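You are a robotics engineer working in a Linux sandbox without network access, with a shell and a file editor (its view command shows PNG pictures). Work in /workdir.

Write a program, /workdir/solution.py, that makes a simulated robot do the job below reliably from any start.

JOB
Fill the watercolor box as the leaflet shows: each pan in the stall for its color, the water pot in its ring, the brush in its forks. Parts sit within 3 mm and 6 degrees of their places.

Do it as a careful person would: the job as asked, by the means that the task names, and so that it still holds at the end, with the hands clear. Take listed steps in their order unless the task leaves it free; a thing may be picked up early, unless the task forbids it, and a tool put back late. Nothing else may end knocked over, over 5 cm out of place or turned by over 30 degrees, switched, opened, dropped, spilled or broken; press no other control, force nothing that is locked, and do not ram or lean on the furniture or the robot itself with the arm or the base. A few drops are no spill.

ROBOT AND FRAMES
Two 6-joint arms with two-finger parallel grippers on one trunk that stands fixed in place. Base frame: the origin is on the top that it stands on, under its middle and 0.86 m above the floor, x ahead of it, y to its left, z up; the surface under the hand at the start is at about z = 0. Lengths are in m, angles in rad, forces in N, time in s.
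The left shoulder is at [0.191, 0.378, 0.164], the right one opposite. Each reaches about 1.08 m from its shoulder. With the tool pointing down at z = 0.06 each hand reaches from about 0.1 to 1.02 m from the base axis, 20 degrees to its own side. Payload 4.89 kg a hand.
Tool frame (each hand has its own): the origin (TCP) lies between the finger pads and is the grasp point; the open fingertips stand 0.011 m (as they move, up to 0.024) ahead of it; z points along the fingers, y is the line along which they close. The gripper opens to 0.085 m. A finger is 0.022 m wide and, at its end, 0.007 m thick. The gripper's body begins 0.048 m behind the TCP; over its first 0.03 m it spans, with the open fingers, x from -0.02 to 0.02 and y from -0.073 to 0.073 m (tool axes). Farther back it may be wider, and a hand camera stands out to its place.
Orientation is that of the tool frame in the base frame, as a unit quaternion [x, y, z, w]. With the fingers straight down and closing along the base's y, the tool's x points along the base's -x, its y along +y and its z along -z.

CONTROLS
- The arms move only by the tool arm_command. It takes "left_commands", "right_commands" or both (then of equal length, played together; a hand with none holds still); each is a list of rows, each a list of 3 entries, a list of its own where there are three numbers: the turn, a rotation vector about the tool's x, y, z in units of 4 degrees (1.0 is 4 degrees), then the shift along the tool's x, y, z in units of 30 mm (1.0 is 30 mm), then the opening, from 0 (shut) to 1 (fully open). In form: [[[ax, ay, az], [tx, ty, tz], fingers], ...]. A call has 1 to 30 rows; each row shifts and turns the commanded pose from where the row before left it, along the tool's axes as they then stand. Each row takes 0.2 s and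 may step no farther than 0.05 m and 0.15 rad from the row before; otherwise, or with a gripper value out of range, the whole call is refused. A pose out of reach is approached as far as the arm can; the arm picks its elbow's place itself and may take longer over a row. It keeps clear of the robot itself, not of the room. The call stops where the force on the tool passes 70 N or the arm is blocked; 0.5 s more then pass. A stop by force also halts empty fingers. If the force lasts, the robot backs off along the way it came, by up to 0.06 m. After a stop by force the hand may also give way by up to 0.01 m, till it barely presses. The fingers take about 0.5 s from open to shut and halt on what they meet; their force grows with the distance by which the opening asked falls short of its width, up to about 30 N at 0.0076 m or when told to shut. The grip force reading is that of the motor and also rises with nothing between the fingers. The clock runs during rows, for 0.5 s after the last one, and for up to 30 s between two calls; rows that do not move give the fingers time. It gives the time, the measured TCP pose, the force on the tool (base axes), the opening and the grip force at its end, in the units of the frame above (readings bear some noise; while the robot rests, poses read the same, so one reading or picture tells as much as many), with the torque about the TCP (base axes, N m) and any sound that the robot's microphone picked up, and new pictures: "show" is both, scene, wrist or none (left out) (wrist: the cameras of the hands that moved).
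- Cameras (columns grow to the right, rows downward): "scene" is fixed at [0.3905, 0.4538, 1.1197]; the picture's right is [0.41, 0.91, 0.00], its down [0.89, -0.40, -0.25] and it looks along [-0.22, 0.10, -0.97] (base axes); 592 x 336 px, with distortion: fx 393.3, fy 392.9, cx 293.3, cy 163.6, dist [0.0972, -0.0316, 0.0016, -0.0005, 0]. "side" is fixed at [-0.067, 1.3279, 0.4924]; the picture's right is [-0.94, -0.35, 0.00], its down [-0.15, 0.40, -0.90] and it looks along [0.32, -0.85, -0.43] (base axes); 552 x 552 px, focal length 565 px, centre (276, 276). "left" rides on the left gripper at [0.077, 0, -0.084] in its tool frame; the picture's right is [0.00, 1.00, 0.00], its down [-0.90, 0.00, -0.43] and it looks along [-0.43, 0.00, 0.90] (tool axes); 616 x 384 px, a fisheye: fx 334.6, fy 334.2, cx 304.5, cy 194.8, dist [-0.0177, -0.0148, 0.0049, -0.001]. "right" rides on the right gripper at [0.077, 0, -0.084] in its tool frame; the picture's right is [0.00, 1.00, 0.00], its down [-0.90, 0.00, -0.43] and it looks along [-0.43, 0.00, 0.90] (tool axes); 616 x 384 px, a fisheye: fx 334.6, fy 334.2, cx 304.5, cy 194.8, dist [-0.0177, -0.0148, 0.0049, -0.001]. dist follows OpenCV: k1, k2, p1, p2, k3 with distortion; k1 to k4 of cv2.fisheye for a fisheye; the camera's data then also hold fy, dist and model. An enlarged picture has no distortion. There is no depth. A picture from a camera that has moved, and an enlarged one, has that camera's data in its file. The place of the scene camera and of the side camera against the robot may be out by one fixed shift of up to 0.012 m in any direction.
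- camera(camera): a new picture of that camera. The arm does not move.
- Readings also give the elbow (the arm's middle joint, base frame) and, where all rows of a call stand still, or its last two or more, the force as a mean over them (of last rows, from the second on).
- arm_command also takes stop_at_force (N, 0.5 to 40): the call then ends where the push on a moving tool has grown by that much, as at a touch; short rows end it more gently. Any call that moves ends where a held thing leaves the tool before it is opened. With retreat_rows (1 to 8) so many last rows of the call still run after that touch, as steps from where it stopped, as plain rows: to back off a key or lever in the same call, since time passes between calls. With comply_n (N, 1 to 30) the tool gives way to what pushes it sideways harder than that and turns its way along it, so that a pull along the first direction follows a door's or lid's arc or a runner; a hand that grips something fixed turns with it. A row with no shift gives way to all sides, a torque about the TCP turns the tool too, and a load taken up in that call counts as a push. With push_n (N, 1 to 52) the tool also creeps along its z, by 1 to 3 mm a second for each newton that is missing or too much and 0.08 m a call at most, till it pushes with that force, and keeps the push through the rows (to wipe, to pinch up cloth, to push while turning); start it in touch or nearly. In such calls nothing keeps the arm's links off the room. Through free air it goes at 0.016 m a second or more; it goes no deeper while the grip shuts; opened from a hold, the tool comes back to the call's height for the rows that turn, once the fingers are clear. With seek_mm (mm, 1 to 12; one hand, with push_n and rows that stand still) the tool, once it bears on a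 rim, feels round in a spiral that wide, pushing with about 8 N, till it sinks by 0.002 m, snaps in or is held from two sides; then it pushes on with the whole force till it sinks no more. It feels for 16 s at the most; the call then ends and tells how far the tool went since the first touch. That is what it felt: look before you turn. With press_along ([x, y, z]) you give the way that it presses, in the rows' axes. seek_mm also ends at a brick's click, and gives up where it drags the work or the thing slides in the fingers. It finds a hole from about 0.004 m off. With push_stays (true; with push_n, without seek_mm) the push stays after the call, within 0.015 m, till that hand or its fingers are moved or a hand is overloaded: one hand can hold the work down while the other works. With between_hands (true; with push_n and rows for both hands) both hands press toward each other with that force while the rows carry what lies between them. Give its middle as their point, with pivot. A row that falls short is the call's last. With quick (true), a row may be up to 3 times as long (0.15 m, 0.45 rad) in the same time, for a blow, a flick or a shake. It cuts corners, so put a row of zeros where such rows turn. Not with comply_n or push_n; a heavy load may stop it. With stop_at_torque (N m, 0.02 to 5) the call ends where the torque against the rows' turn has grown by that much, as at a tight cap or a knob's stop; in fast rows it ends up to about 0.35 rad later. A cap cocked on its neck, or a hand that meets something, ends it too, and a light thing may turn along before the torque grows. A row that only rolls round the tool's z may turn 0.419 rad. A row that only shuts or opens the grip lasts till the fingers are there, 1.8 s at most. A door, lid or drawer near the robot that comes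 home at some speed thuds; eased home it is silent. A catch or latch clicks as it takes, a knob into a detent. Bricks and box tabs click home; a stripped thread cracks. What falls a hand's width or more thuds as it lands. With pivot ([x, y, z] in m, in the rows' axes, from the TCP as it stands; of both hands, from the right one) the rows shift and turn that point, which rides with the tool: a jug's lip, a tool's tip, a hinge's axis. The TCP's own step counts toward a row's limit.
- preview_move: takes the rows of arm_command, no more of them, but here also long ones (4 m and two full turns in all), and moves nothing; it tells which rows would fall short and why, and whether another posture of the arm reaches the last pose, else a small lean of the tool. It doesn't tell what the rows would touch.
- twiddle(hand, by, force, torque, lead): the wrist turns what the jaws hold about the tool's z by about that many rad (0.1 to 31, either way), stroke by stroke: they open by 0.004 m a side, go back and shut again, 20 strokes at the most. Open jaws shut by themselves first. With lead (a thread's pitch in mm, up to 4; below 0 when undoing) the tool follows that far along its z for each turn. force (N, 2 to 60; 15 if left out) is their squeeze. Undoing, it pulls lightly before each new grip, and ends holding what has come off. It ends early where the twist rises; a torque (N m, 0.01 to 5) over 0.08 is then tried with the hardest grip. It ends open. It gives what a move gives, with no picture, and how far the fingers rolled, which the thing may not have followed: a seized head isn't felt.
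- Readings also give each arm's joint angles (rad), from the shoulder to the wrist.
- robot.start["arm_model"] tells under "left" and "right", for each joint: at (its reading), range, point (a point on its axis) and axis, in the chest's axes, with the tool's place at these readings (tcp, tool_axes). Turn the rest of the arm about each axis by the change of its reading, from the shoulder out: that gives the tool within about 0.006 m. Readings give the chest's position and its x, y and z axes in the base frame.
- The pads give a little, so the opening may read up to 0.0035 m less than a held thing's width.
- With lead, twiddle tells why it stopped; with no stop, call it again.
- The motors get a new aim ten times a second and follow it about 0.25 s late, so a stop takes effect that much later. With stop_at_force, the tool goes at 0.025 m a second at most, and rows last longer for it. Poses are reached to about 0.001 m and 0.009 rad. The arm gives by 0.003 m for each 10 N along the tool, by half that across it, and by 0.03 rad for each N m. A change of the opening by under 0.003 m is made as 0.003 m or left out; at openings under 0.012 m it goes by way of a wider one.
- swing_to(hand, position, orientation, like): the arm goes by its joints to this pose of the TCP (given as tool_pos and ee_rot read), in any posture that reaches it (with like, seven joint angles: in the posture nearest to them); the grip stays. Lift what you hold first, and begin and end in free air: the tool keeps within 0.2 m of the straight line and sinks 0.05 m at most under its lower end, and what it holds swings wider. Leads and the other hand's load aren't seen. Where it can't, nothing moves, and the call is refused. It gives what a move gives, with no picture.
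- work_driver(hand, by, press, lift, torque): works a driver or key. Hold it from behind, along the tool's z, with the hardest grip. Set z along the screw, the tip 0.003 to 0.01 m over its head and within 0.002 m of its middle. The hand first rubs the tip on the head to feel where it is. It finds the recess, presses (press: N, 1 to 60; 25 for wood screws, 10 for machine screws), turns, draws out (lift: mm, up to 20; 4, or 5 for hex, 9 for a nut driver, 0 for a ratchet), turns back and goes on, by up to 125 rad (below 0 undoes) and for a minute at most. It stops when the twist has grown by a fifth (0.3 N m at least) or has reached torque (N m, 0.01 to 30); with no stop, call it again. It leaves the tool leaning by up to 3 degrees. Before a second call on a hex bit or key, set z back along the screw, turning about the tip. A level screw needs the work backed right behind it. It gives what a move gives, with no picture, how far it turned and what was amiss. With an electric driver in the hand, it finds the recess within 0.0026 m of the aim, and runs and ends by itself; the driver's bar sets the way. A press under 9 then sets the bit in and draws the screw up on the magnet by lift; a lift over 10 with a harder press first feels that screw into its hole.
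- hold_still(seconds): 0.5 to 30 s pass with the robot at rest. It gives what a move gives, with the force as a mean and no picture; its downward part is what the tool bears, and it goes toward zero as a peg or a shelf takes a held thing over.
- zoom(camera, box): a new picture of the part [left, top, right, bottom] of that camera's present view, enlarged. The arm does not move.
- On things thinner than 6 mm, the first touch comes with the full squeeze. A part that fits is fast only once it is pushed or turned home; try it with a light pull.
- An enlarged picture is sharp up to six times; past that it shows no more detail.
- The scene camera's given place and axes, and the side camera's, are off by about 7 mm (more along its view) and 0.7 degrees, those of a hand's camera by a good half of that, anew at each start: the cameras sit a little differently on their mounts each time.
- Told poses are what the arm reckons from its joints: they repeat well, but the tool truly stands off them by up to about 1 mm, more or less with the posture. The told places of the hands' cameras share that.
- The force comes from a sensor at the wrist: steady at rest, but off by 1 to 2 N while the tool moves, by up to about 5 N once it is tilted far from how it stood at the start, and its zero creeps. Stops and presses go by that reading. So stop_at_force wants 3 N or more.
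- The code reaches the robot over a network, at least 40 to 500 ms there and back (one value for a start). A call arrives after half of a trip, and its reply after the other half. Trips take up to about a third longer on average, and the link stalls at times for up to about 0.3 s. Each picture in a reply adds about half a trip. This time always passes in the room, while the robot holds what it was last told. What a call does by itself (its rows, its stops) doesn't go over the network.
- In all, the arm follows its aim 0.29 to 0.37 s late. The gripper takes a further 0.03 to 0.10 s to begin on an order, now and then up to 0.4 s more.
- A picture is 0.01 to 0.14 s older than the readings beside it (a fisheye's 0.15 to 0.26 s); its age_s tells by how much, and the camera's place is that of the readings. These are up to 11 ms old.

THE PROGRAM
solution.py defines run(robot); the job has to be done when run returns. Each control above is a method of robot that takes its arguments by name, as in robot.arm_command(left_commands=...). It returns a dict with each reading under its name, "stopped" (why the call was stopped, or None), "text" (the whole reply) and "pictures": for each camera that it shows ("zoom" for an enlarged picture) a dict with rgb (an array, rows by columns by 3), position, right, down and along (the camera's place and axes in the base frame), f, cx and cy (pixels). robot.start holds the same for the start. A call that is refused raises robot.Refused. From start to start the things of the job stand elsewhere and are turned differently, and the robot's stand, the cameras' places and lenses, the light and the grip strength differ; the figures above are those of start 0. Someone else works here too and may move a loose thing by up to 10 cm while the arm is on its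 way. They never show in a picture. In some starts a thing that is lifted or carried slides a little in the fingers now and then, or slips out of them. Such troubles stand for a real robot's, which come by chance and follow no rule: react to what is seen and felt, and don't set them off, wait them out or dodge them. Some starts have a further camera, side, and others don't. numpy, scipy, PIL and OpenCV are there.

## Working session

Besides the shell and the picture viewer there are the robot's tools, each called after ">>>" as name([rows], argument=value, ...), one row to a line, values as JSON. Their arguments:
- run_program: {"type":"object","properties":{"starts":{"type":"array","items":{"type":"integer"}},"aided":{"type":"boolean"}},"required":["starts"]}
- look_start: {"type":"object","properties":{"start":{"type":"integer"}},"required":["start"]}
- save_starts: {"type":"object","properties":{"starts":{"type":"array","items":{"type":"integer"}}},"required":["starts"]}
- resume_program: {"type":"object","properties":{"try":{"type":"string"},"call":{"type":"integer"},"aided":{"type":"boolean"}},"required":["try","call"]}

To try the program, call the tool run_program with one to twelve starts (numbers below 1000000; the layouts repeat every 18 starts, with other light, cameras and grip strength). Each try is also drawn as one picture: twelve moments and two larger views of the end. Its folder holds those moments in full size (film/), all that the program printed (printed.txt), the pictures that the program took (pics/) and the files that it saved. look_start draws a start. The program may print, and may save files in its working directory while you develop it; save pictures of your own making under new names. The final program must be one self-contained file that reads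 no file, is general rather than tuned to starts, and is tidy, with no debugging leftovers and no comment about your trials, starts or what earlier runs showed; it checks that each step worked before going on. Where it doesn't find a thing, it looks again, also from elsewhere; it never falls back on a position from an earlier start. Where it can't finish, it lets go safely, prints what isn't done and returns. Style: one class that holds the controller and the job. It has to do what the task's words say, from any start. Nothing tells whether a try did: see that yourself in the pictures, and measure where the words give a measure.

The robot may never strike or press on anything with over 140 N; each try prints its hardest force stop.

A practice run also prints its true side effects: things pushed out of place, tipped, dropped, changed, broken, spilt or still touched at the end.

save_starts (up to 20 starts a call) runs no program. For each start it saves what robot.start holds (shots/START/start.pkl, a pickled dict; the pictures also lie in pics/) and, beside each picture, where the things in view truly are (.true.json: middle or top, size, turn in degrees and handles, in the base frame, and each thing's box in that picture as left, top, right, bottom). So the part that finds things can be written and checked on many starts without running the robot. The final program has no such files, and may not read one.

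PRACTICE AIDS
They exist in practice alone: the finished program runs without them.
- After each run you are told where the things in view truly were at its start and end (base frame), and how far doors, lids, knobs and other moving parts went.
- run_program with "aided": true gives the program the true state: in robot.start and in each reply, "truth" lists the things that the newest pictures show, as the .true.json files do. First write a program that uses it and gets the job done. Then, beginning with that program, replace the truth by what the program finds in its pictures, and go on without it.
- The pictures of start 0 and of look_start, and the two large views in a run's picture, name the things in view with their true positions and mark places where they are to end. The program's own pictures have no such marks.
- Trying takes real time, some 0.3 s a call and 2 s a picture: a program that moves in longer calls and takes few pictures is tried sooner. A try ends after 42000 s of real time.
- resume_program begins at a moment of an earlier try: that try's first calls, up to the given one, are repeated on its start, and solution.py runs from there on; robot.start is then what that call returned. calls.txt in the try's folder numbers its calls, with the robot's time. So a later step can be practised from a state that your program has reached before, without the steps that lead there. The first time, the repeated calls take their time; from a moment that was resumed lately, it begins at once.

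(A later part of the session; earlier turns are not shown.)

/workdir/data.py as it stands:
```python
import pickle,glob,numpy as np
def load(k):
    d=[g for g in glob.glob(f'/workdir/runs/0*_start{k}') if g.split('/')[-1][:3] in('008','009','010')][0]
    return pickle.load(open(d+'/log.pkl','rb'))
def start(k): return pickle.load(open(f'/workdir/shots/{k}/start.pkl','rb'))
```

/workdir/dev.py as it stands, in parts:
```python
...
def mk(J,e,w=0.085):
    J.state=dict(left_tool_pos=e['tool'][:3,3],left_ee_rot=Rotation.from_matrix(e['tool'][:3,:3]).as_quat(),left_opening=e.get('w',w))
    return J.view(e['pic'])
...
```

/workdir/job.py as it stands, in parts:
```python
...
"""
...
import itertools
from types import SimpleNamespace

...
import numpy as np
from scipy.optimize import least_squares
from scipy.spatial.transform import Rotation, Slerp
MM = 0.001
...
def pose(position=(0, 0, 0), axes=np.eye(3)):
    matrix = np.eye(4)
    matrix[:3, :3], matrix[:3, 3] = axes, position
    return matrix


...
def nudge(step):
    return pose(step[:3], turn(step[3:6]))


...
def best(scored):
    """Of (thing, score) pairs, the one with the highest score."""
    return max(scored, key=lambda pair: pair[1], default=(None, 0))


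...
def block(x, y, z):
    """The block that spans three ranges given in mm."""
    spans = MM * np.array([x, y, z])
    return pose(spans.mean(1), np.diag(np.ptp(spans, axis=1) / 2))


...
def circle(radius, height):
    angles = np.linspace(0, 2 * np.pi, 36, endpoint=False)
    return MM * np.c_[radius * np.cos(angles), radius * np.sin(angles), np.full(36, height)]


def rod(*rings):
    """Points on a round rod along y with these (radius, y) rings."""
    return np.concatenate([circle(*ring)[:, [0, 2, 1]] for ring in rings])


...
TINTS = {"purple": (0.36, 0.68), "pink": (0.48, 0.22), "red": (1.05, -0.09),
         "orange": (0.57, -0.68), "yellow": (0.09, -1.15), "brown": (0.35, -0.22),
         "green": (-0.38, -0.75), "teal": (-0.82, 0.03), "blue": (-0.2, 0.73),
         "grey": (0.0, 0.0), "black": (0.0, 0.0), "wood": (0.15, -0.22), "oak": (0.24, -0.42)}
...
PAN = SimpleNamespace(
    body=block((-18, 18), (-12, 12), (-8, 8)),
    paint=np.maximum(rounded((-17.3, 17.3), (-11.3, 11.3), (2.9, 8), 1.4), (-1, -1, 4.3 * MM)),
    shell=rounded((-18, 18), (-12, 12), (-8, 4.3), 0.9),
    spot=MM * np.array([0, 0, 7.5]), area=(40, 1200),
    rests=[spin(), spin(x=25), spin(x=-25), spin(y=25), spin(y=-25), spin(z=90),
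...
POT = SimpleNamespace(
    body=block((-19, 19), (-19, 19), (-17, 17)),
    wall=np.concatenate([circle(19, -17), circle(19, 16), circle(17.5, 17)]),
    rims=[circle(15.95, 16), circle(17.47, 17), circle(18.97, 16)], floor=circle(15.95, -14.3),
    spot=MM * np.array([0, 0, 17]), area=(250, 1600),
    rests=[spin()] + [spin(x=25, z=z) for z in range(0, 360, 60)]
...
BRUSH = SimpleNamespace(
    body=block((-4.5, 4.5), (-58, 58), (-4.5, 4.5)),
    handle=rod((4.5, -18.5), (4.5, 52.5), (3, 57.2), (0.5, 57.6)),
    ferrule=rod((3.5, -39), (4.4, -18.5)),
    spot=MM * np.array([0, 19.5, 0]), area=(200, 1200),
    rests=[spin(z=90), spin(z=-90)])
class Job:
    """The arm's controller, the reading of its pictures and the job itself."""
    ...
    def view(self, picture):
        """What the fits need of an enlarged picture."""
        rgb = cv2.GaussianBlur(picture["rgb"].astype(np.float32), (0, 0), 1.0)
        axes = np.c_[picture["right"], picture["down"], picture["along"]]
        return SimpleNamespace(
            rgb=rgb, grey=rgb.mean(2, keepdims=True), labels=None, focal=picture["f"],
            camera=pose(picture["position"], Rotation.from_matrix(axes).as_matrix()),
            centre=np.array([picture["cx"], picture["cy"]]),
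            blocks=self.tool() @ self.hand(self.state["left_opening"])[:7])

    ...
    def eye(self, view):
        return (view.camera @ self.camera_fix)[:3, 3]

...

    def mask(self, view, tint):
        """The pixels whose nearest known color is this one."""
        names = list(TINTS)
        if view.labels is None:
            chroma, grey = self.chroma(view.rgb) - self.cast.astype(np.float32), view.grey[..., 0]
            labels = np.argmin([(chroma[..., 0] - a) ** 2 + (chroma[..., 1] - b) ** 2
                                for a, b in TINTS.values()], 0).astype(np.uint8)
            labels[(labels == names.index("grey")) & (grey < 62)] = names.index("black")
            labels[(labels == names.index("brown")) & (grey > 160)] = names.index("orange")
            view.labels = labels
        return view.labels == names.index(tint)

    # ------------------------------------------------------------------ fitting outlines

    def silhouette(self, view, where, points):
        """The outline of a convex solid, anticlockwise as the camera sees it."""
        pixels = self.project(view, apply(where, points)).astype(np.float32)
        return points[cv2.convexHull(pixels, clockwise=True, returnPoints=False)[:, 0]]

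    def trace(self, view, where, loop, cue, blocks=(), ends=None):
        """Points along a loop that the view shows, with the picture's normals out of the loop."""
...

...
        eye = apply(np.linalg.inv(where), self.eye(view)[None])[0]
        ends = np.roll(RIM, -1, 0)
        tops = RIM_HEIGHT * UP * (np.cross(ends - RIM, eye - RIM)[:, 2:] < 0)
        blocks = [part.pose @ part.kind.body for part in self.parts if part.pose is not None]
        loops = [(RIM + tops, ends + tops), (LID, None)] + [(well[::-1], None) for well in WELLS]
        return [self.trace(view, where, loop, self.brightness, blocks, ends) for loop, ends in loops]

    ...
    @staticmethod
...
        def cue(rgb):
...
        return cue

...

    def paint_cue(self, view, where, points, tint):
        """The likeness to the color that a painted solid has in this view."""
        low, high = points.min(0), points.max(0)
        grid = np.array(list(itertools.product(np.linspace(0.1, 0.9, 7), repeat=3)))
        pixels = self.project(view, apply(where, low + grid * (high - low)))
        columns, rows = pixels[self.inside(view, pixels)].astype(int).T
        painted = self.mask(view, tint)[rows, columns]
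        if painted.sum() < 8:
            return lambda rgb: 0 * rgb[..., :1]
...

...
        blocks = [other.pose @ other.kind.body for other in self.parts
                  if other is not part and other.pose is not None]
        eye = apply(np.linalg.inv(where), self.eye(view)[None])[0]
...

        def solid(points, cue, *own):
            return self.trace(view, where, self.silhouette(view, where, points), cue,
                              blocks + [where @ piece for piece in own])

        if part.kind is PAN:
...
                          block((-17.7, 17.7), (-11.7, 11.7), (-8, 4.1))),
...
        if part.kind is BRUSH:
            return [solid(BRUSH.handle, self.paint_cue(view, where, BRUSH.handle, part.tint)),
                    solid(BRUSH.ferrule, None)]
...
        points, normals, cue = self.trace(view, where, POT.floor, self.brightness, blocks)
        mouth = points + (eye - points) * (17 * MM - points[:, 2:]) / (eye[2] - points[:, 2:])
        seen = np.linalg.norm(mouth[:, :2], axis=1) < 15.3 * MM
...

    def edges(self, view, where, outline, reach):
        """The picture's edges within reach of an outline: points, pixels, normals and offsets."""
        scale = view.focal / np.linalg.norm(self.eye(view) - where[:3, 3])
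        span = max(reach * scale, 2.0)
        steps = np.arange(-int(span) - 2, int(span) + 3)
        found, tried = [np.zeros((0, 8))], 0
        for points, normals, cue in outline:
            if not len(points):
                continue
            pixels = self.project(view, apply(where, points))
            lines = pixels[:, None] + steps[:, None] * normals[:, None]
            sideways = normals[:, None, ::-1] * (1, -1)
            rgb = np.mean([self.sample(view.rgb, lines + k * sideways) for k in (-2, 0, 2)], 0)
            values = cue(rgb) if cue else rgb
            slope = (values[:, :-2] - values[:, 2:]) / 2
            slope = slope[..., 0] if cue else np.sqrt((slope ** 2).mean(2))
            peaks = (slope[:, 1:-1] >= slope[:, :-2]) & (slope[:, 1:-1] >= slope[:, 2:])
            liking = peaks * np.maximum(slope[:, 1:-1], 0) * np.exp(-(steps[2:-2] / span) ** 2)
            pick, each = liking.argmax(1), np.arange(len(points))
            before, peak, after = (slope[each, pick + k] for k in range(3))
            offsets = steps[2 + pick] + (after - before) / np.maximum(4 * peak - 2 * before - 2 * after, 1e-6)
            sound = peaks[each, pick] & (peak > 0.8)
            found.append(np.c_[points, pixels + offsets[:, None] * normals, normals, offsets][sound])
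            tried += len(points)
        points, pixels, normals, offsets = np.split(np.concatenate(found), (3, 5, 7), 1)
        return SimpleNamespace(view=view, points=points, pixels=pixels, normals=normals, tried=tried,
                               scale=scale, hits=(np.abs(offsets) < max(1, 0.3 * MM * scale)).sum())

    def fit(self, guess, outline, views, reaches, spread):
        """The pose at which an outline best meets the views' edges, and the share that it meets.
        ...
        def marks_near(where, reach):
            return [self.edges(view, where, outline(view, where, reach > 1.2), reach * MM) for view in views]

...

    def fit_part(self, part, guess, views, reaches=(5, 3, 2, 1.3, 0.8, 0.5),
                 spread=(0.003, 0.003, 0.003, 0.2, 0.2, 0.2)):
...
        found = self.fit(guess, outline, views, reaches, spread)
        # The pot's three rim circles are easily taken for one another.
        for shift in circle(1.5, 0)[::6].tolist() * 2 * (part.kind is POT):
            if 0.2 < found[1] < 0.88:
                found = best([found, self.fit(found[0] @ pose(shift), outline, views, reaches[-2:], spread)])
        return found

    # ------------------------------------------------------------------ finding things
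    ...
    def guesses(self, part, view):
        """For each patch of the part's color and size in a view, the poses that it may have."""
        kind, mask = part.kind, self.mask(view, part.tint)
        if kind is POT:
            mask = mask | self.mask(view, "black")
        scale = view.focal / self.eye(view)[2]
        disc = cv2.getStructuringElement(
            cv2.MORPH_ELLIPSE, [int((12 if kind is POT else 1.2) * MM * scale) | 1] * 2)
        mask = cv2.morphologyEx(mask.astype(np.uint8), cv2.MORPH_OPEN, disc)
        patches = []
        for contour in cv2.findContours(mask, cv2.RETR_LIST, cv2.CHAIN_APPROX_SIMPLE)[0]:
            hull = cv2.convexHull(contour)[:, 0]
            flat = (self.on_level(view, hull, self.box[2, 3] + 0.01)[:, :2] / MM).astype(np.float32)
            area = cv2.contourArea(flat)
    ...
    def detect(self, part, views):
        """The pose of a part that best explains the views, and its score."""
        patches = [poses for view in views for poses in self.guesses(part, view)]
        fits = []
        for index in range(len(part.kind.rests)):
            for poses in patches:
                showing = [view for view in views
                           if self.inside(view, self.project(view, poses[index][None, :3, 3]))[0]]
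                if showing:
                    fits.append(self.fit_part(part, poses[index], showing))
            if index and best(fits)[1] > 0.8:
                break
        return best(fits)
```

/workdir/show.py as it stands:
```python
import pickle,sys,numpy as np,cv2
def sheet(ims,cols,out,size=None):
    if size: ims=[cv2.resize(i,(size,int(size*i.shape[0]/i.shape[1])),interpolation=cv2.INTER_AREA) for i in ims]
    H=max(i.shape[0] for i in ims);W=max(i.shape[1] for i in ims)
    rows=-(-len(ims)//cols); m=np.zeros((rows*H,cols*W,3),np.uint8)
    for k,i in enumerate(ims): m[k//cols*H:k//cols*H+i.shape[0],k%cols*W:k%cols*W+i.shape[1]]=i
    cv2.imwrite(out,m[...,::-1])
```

```bash
cd /workdir
python - <<'E'
s=open('job.py').read()
s=s.replace('''    def likeness(color):
        """A cue that is 0 on this color, shaded or not, and falls with any other."""
        def cue(rgb):
            shade = np.clip(rgb @ color / (color @ color), 0, 1.4)
            return -np.linalg.norm(rgb - shade[..., None] * color, axis=-1, keepdims=True)
        return cue
''','''    def likeness(*colors):
        """A cue that is 0 on these colors, shaded or not, and falls with any other."""
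        def cue(rgb):
            shades = [np.clip(rgb @ color / (color @ color), 0, 1.4)[..., None] * color for color in colors]
            return -np.linalg.norm(rgb - shades, axis=-1, keepdims=True).min(0)
        return cue

    def lit(self, tint, level):
        """A known color as it shows in this light."""
        color = np.exp(np.insert(TINTS[tint] + self.cast, 1, 0))
        return color * (level + 8) / color.max() - 8
''')
s=s.replace("""        return self.likeness(np.median(view.rgb[rows, columns][painted], 0))
""","""        color = np.median(view.rgb[rows, columns][painted], 0)
        shaded = self.lit(tint, color.max())
        return self.likeness(color, (color + shaded) / 2, shaded)
""")
s=s.replace("""            white = 255 * np.exp([self.cast[0], 0, self.cast[1]])
""","")
s=s.replace("""solid(PAN.shell, self.likeness(white), block((-18.3, 18.3), (-12.3, 12.3), (4.4, 9)))]""","""solid(PAN.shell, greyness, block((-17.3, 17.3), (-11.3, 11.3), (4.4, 7.5)))]""")
s=s.replace("""        def solid(points, cue, *own):""","""        greyness = self.likeness(self.lit("grey", 255))

        def solid(points, cue, *own):""").replace("[None])[0]\n\n        greyness","[None])[0]\n        greyness")
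a=s.index("        outline = [solid(POT.wall, None)]");b=s.index("    def edges(")
s=s[:a]+'''        if eye[2] < 50 * MM:
            return [solid(POT.wall, None)]
        points, normals, cue = self.trace(view, where, POT.floor, self.brightness, blocks)
        mouth = points + (eye - points) * (17 * MM - points[:, 2:]) / (eye[2] - points[:, 2:])
        seen = np.linalg.norm(mouth[:, :2], axis=1) < 15.3 * MM
        outline = [(points[seen], normals[seen], cue), solid(POT.wall, None, block((-20, 20), (-20, 20), (12, 13)))]
        # The rim's three circles lie too close together to be told apart from afar.
        if rough or view.focal / np.linalg.norm(eye) < 3 / MM:
            return outline + [solid(circle(18.3, 16.5), greyness)] * 2
        return outline + [solid(rim, None) for rim in POT.rims]

'''+s[b:]
s=s.replace("solid(POT.wall, None, block((-20, 20), (-20, 20), (12, 13)))]","wall]").replace("        outline = [(points[seen], normals[seen], cue), wall]","""        wall, outward, _ = solid(POT.wall, None)
        low = wall[:, 2] < 10 * MM
        outline = [(points[seen], normals[seen], cue), (wall[low], outward[low], None)]""")
s=s.replace("def part_outline(self, part, view, where):","def part_outline(self, part, view, where, rough=False):").replace("def box_outline(self, view, where):","def box_outline(self, view, where, rough=False):")
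s=s.replace("outline(view, where), reach * MM)","outline(view, where, reach > 1.2), reach * MM)")
s=s.replace("""        def outline(view, where):
            return self.part_outline(part, view, where)

""","""        outline = functools.partial(self.part_outline, part)
""").replace("import itertools\n","import functools\nimport itertools\n")
s=s.replace("reaches=(4, 2.5, 1.5, 0.8, 0.5)","reaches=(5, 3, 2, 1.3, 0.8, 0.5)").replace("if 0.3 < found[1] < 0.88","if 0.2 < found[1] < 0.88")
s=s.replace("spread=(0.005, 0.005, 0.005, 0.2, 0.2, 0.2)","spread=(0.003, 0.003, 0.003, 0.2, 0.2, 0.2)")
s=s.replace("rims=[circle(16, 16), circle(17.5, 17), circle(19, 16)], floor=circle(16, -14.5)","rims=[circle(15.95, 16), circle(17.47, 17), circle(18.97, 16)], floor=circle(15.95, -14.3)")
s=s.replace("spot=MM * np.array([0, 20, 0])","spot=MM * np.array([0, 19.5, 0])").replace("rod((4.45, -18.3), (4.45, 53), (3, 57.5), (0.5, 58))","rod((4.5, -18.5), (4.5, 52.5), (3, 57.2), (0.5, 57.6))").replace("rod((3.5, -38.5), (4.4, -18.3))","rod((3.5, -39), (4.4, -18.5))")
open('job.py','w').write(s)
E
cat > t1.py <<'E'
from dev import *
import sys
cal=pickle.load(open('cal.pkl','rb'));R=[]
def err(J,T,t,kind):
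    d=(T[:3,3]-(J.box[:3,3]-[.23065,.52,.012])-t['centre'])*1000
    return np.linalg.norm(d),abs(np.degrees(np.arccos(abs(T[2,2])))-t['tilt'])*(kind is not BRUSH)
for k in map(int,sys.argv[2:]):
    log,tr=load(k);J=Job(SimpleNamespace(start=start(k)));J.box,J.camera_fix,J.cast=cal[k]
    S=[mk(J,e) for e in log if e['tag']=='szoom']
    tr=[t for t in tr if t['name'] in('paint pan','water pot','pocket brush')]
    for p in J.parts:
        p.pose,s=J.detect(p,S)
        if p.pose is None: print(k,p.name,'none');continue
        t=min(tr,key=lambda t:np.linalg.norm(p.pose[:3,3]-t['centre']))
        V=[mk(J,e) for e in log if e['tag']=='part' and e['thing']['centre']==t['centre']]
        T2,s2=J.fit_part(p,p.pose,V);one=[J.fit_part(p,p.pose,[v]) for v in V];ax=1 if p.kind is BRUSH else 2
        o=[(np.linalg.norm(T[:3,3]-T2[:3,3])*1000,np.degrees(np.arccos(min(1,T[:3,ax]@T2[:3,ax]))),x) for T,x in one]
        R.append((k,p.name,np.r_[s,err(J,p.pose,t,p.kind),s2,err(J,T2,t,p.kind),np.ravel(o)],p.pose,T2))
pickle.dump(R,open(f'viz/R{sys.argv[1]}.pkl','wb'))
E
cat > t1s.py <<'E'
import pickle,numpy as np
np.set_printoptions(precision=2,suppress=True,linewidth=200)
R=pickle.load(open('viz/Ra.pkl','rb'))+pickle.load(open('viz/Rb.pkl','rb'))
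print('survey s,d,tilt | two s,d,tilt | one d,tilt,s x2')
for kind in('pan','pot','brush'):
    A=np.array([r[2] for r in R if kind in r[1]]);print(kind,np.median(A,0));print('  p10',np.percentile(A,10,axis=0));print('  p90',np.percentile(A,90,axis=0))
for k,n,a,*_ in R:
    if a[0]<.55 or a[1]>8 or a[3]<.6 or a[4]>2.2 or a[5]>4: print(k,n,a[:6])
E
cat > t1.sh <<'E'
export OMP_NUM_THREADS=1 OPENBLAS_NUM_THREADS=1
python t1.py a 0 1 2 3 4 5 6 7 8 2>&1 | tail -5 & python t1.py b 9 10 11 12 13 14 15 16 17 2>&1 | tail -5; wait; python t1s.py
E
time bash t1.sh
```

```text
survey s,d,tilt | two s,d,tilt | one d,tilt,s x2
pan [0.79 1.83 3.15 0.9  0.7  0.71 0.72 1.07 0.98 0.7  0.7  0.89]
  p10 [0.63 0.72 0.87 0.68 0.37 0.24 0.18 0.24 0.81 0.14 0.17 0.61]
  p90 [ 0.97  4.45 13.97  1.    1.65  7.16  1.6   9.02  1.    2.72 11.77  1.  ]
pot [0.7  2.87 4.28 0.74 1.36 1.45 0.85 1.01 0.9  1.02 1.2  0.82]
  p10 [0.61 1.22 0.94 0.54 0.5  0.04 0.44 0.2  0.6  0.31 0.07 0.56]
  p90 [ 0.79  8.44 18.36  0.95  4.51  9.15  4.49  7.3   0.99  2.07  6.32  0.98]
brush [0.75 1.83 0.   0.82 1.54 0.   1.32 1.37 0.9  1.18 1.05 0.88]
  p10 [0.66 1.62 0.   0.76 1.19 0.   0.28 0.29 0.81 0.62 0.26 0.49]
  p90 [0.81 2.13 0.   0.89 2.23 0.   1.93 3.38 0.94 2.77 3.36 0.91]
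0 purple pan [1.   1.42 9.87 0.47 1.98 1.66]
0 pink pan [0.65 5.61 5.87 0.72 0.73 8.4 ]
0 yellow pan [0.54 2.11 3.85 0.93 0.73 1.45]
0 green pan [0.86 0.71 4.68 0.61 1.29 8.54]
0 water pot [ 0.8   3.   11.19  0.67  2.46  8.8 ]
1 water pot [ 0.77  4.33 15.83  0.57  2.28  9.78]
1 brush [0.76 2.07 0.   0.89 2.21 0.  ]
3 purple pan [ 0.75  3.07  4.45  0.66  1.33 11.21]
3 yellow pan [0.86 8.53 4.05 0.96 0.26 0.97]
3 teal pan [ 0.9   5.95 12.25  0.33  6.16  7.16]
3 water pot [ 0.57 22.15 67.53  0.16 21.58 59.43]
4 orange pan [0.68 0.6  2.89 0.67 0.74 7.18]
5 black pan [0.53 4.93 7.73 0.74 2.61 2.2 ]
5 blue pan [ 0.97  2.63 16.51  0.68  4.01  8.07]
6 orange pan [0.52 0.58 1.09 0.54 3.13 4.01]
7 purple pan [0.98 0.54 6.89 0.61 3.13 6.68]
7 pink pan [0.74 0.99 4.48 0.72 0.86 7.74]
7 brown pan [0.75 2.67 7.32 0.68 2.79 4.23]
7 water pot [0.61 2.63 9.45 0.61 4.59 6.84]
8 teal pan [ 0.73  2.73  0.45  0.47  2.7  11.67]
8 water pot [0.73 1.44 3.32 0.61 4.47 6.35]
9 purple pan [ 0.74  3.08 12.56  0.6   2.24 16.31]
9 teal pan [  0.44 137.18  83.89   0.   137.18  83.89]
9 water pot [ 0.62  5.49 20.97  0.49  2.69  8.88]
10 purple pan [ 0.74  5.09  9.58  0.55  1.84 22.41]
10 brown pan [ 0.84  2.08  9.41  0.76  1.57 14.6 ]
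10 brush [0.75 2.62 0.   0.82 2.26 0.  ]
11 purple pan [0.95 2.31 8.2  0.75 3.81 2.02]
11 pink pan [0.71 2.37 8.68 0.65 0.66 7.31]
12 pink pan [0.72 2.07 2.16 0.71 0.74 4.31]
12 yellow pan [ 0.47  1.99 24.14  0.79  0.39  2.59]
12 water pot [0.61 1.38 2.31 0.7  1.54 4.39]
13 black pan [0.91 0.44 4.09 0.52 2.71 5.68]
13 brush [0.76 2.06 0.   0.82 2.52 0.  ]
14 purple pan [0.75 1.18 2.42 0.73 0.56 6.71]
14 yellow pan [0.66 2.6  3.02 0.71 0.82 5.09]
14 teal pan [ 0.76  1.32  7.89  0.71  0.66 11.05]
14 green pan [0.88 0.68 2.23 0.77 1.06 9.07]
15 teal pan [0.68 2.04 0.79 0.76 0.77 5.57]
16 purple pan [0.82 1.52 3.94 0.5  2.05 9.12]
16 orange pan [ 0.62  3.71 24.73  0.76  1.64 12.04]
16 yellow pan [ 0.56  3.52 26.57  0.46  3.62 28.46]
16 brown pan [ 0.65  2.47  6.06  0.32  4.99 17.23]
17 water pot [ 0.77 10.77  4.02  0.8   1.73  0.62]
17 brush [0.71 1.74 0.   0.57 1.5  0.  ]
real	4m11.635s
user	8m1.316s
sys	0m6.888s
```

```bash
cd /workdir && python - <<'E'
s=open('job.py').read()
a=s.index('    def mask(self');b=s.index('    # ------------------------------------------------------------------ fitting')
s=s[:a]+'''    def classify(self, rgb):
        """For each pixel, the number of the known color nearest to it."""
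        names = list(TINTS)
        chroma, grey = self.chroma(rgb) - self.cast.astype(np.float32), rgb.mean(-1)
        labels = np.argmin([(chroma[..., 0] - a) ** 2 + (chroma[..., 1] - b) ** 2
                            for a, b in TINTS.values()], 0).astype(np.uint8)
        labels[(labels == names.index("grey")) & (grey < 62)] = names.index("black")
        labels[(labels == names.index("brown")) & (grey > 160)] = names.index("orange")
        return labels

    @staticmethod
    def among(labels, *tints):
        return np.array([name in tints for name in TINTS])[labels]

'''+s[b:]
s=s.replace("rgb=rgb, grey=rgb.mean(2, keepdims=True), labels=None,","rgb=rgb, labels=None,")
s=s.replace("""        painted = self.mask(view, tint)[rows, columns]
""","""        painted = self.among(self.classify(view.rgb[rows, columns]), tint)
""")
s=s.replace("""        kind, mask = part.kind, self.mask(view, part.tint)
        if kind is POT:
            mask = mask | self.mask(view, "black")
""","""        if view.labels is None:
            view.labels = self.classify(view.rgb)
        kind = part.kind
        mask = self.among(view.labels, part.tint, *["black"] * (kind is POT))
""")
s=s.replace("""        greyness = self.likeness(self.lit("grey", 255))

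""","""
        def region(*tints):
            return lambda rgb: 50.0 * self.among(self.classify(rgb), *tints)[..., None]

""")
a=s.index("        if part.kind is PAN:\n            return [solid(PAN.paint");b=s.index("        if eye[2] < 50 * MM")
s=s[:a]+'''        if part.kind is PAN:
            shell, paint = block((-17.7, 17.7), (-11.7, 11.7), (-8, 4.1)), block((-18, 18), (-12, 12), (4.4, 8.5))
            if rough:
                return [solid(PAN.paint, region(part.tint), shell),
                        solid(np.r_[PAN.paint, PAN.shell], region(part.tint, "grey", "black"))]
            return [solid(PAN.paint, self.paint_cue(view, where, PAN.paint, part.tint), shell),
                    solid(PAN.shell, self.likeness(self.lit("grey", 255)), paint)]
        if part.kind is BRUSH:
            cue = region(part.tint, "pink") if rough else self.paint_cue(view, where, BRUSH.handle, part.tint)
            return [solid(BRUSH.handle, cue), solid(BRUSH.ferrule, None)]
'''+s[b:]
s=s.replace("""        if rough or view.focal / np.linalg.norm(eye) < 3 / MM:
            return outline + [solid(circle(18.3, 16.5), greyness)] * 2
""","""        if rough:
            return outline + [solid(circle(17.8, 16.5), region("grey", "black")), solid(circle(16.8, 16.5), None)]
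""")
s=s.replace("""            values = cue(rgb) if cue else rgb
""","""            values = gaussian_filter1d(cue(rgb) if cue else rgb, span / 6, axis=1, mode="nearest")
""").replace("(peak > 0.8)","(peak * np.hypot(1.5, span / 6) > 1.2)").replace("from scipy.optimize","from scipy.ndimage import gaussian_filter1d\nfrom scipy.optimize")
s=s.replace("max(1, 0.3 * MM * scale)","max(1, 0.4 * MM * scale)")
a=s.index("        # The pot's three rim circles are easily");b=s.index("        return found\n")
s=s[:a]+'''        # The pot's three rim circles are easily taken for one another.
        for shake in np.random.default_rng(0).normal(0, np.repeat([MM, 0.05], 3), (20 * (part.kind is POT), 6)):
            if 0.25 < found[1] < 0.88:
                found = best([found, self.fit(found[0] @ nudge(shake), outline, views, (1.1, 0.7, 0.5), spread)])
'''+s[b:]
s=s.replace("            if index and best(fits)[1] > 0.8:","            if best(fits)[1] > (0.7 if index > 3 else 0.85):")
open('job.py','w').write(s)
E
time bash t1.sh
```

```text
survey s,d,tilt | two s,d,tilt | one d,tilt,s x2
pan [0.88 1.62 2.79 0.91 0.62 0.67 0.53 1.25 1.   0.62 0.51 0.9 ]
  p10 [0.69 0.73 0.93 0.79 0.3  0.27 0.16 0.23 0.81 0.14 0.13 0.77]
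  p90 [0.98 3.61 8.71 1.   1.22 2.43 1.12 5.03 1.   1.65 6.05 1.  ]
pot [0.68 2.25 2.27 0.89 1.13 0.47 1.51 1.42 0.9  1.41 0.5  0.95]
  p10 [0.61 1.46 0.26 0.63 0.75 0.05 0.75 0.16 0.64 0.49 0.1  0.81]
  p90 [0.79 4.31 5.99 0.98 3.63 5.69 7.18 7.64 0.98 3.45 6.36 0.99]
brush [0.73 1.58 0.   0.89 1.66 0.   1.31 1.15 0.92 1.48 1.37 0.89]
  p10 [0.64 1.39 0.   0.71 1.16 0.   0.48 0.14 0.84 0.56 0.43 0.59]
  p90 [0.8  1.84 0.   0.91 2.67 0.   2.38 2.54 0.97 2.27 2.84 0.92]
0 pink pan [0.75 2.16 4.53 0.85 0.71 8.06]
0 water pot [ 0.79  3.   10.39  0.78  1.    4.27]
1 brush [0.75 1.87 0.   0.9  2.2  0.  ]
2 black pan [0.98 0.97 1.29 0.55 0.6  0.23]
3 purple pan [ 0.75  3.2   4.62  0.62  1.37 11.  ]
3 yellow pan [0.88 8.51 4.08 0.96 0.27 0.95]
4 orange pan [0.88 1.07 3.39 0.82 0.7  6.39]
4 black pan [ 0.94  1.57 10.15  0.71  2.44  3.17]
4 water pot [0.64 1.88 2.76 0.62 3.21 5.15]
6 orange pan [0.58 0.73 0.89 0.55 0.26 1.2 ]
7 water pot [0.64 1.75 5.91 0.73 4.62 6.97]
8 brown pan [0.94 1.13 0.53 0.85 1.03 5.11]
8 water pot [0.72 1.48 0.16 0.59 2.   3.4 ]
9 teal pan [  0.32 134.71   7.17   0.   134.71   7.17]
10 water pot [0.7  3.37 5.19 0.67 2.24 3.46]
10 brush [0.74 1.65 0.   0.89 2.25 0.  ]
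12 yellow pan [ 0.53  2.81 13.52  0.95  0.53  0.49]
12 brush [0.56 2.02 0.   0.65 3.22 0.  ]
13 black pan [0.91 0.56 3.99 0.55 0.76 1.01]
13 brush [0.68 1.65 0.   0.9  2.54 0.  ]
15 teal pan [0.98 3.45 5.57 0.8  0.74 5.53]
15 brush [0.6  1.54 0.   0.72 2.96 0.  ]
16 purple pan [0.95 0.91 1.73 0.77 0.22 5.93]
16 orange pan [0.75 2.24 2.8  0.81 0.69 7.96]
17 water pot [0.65 8.4  3.35 0.64 7.48 7.84]
17 brush [0.73 1.38 0.   0.68 2.22 0.  ]
real	4m3.435s
user	7m41.473s
sys	0m2.004s
```

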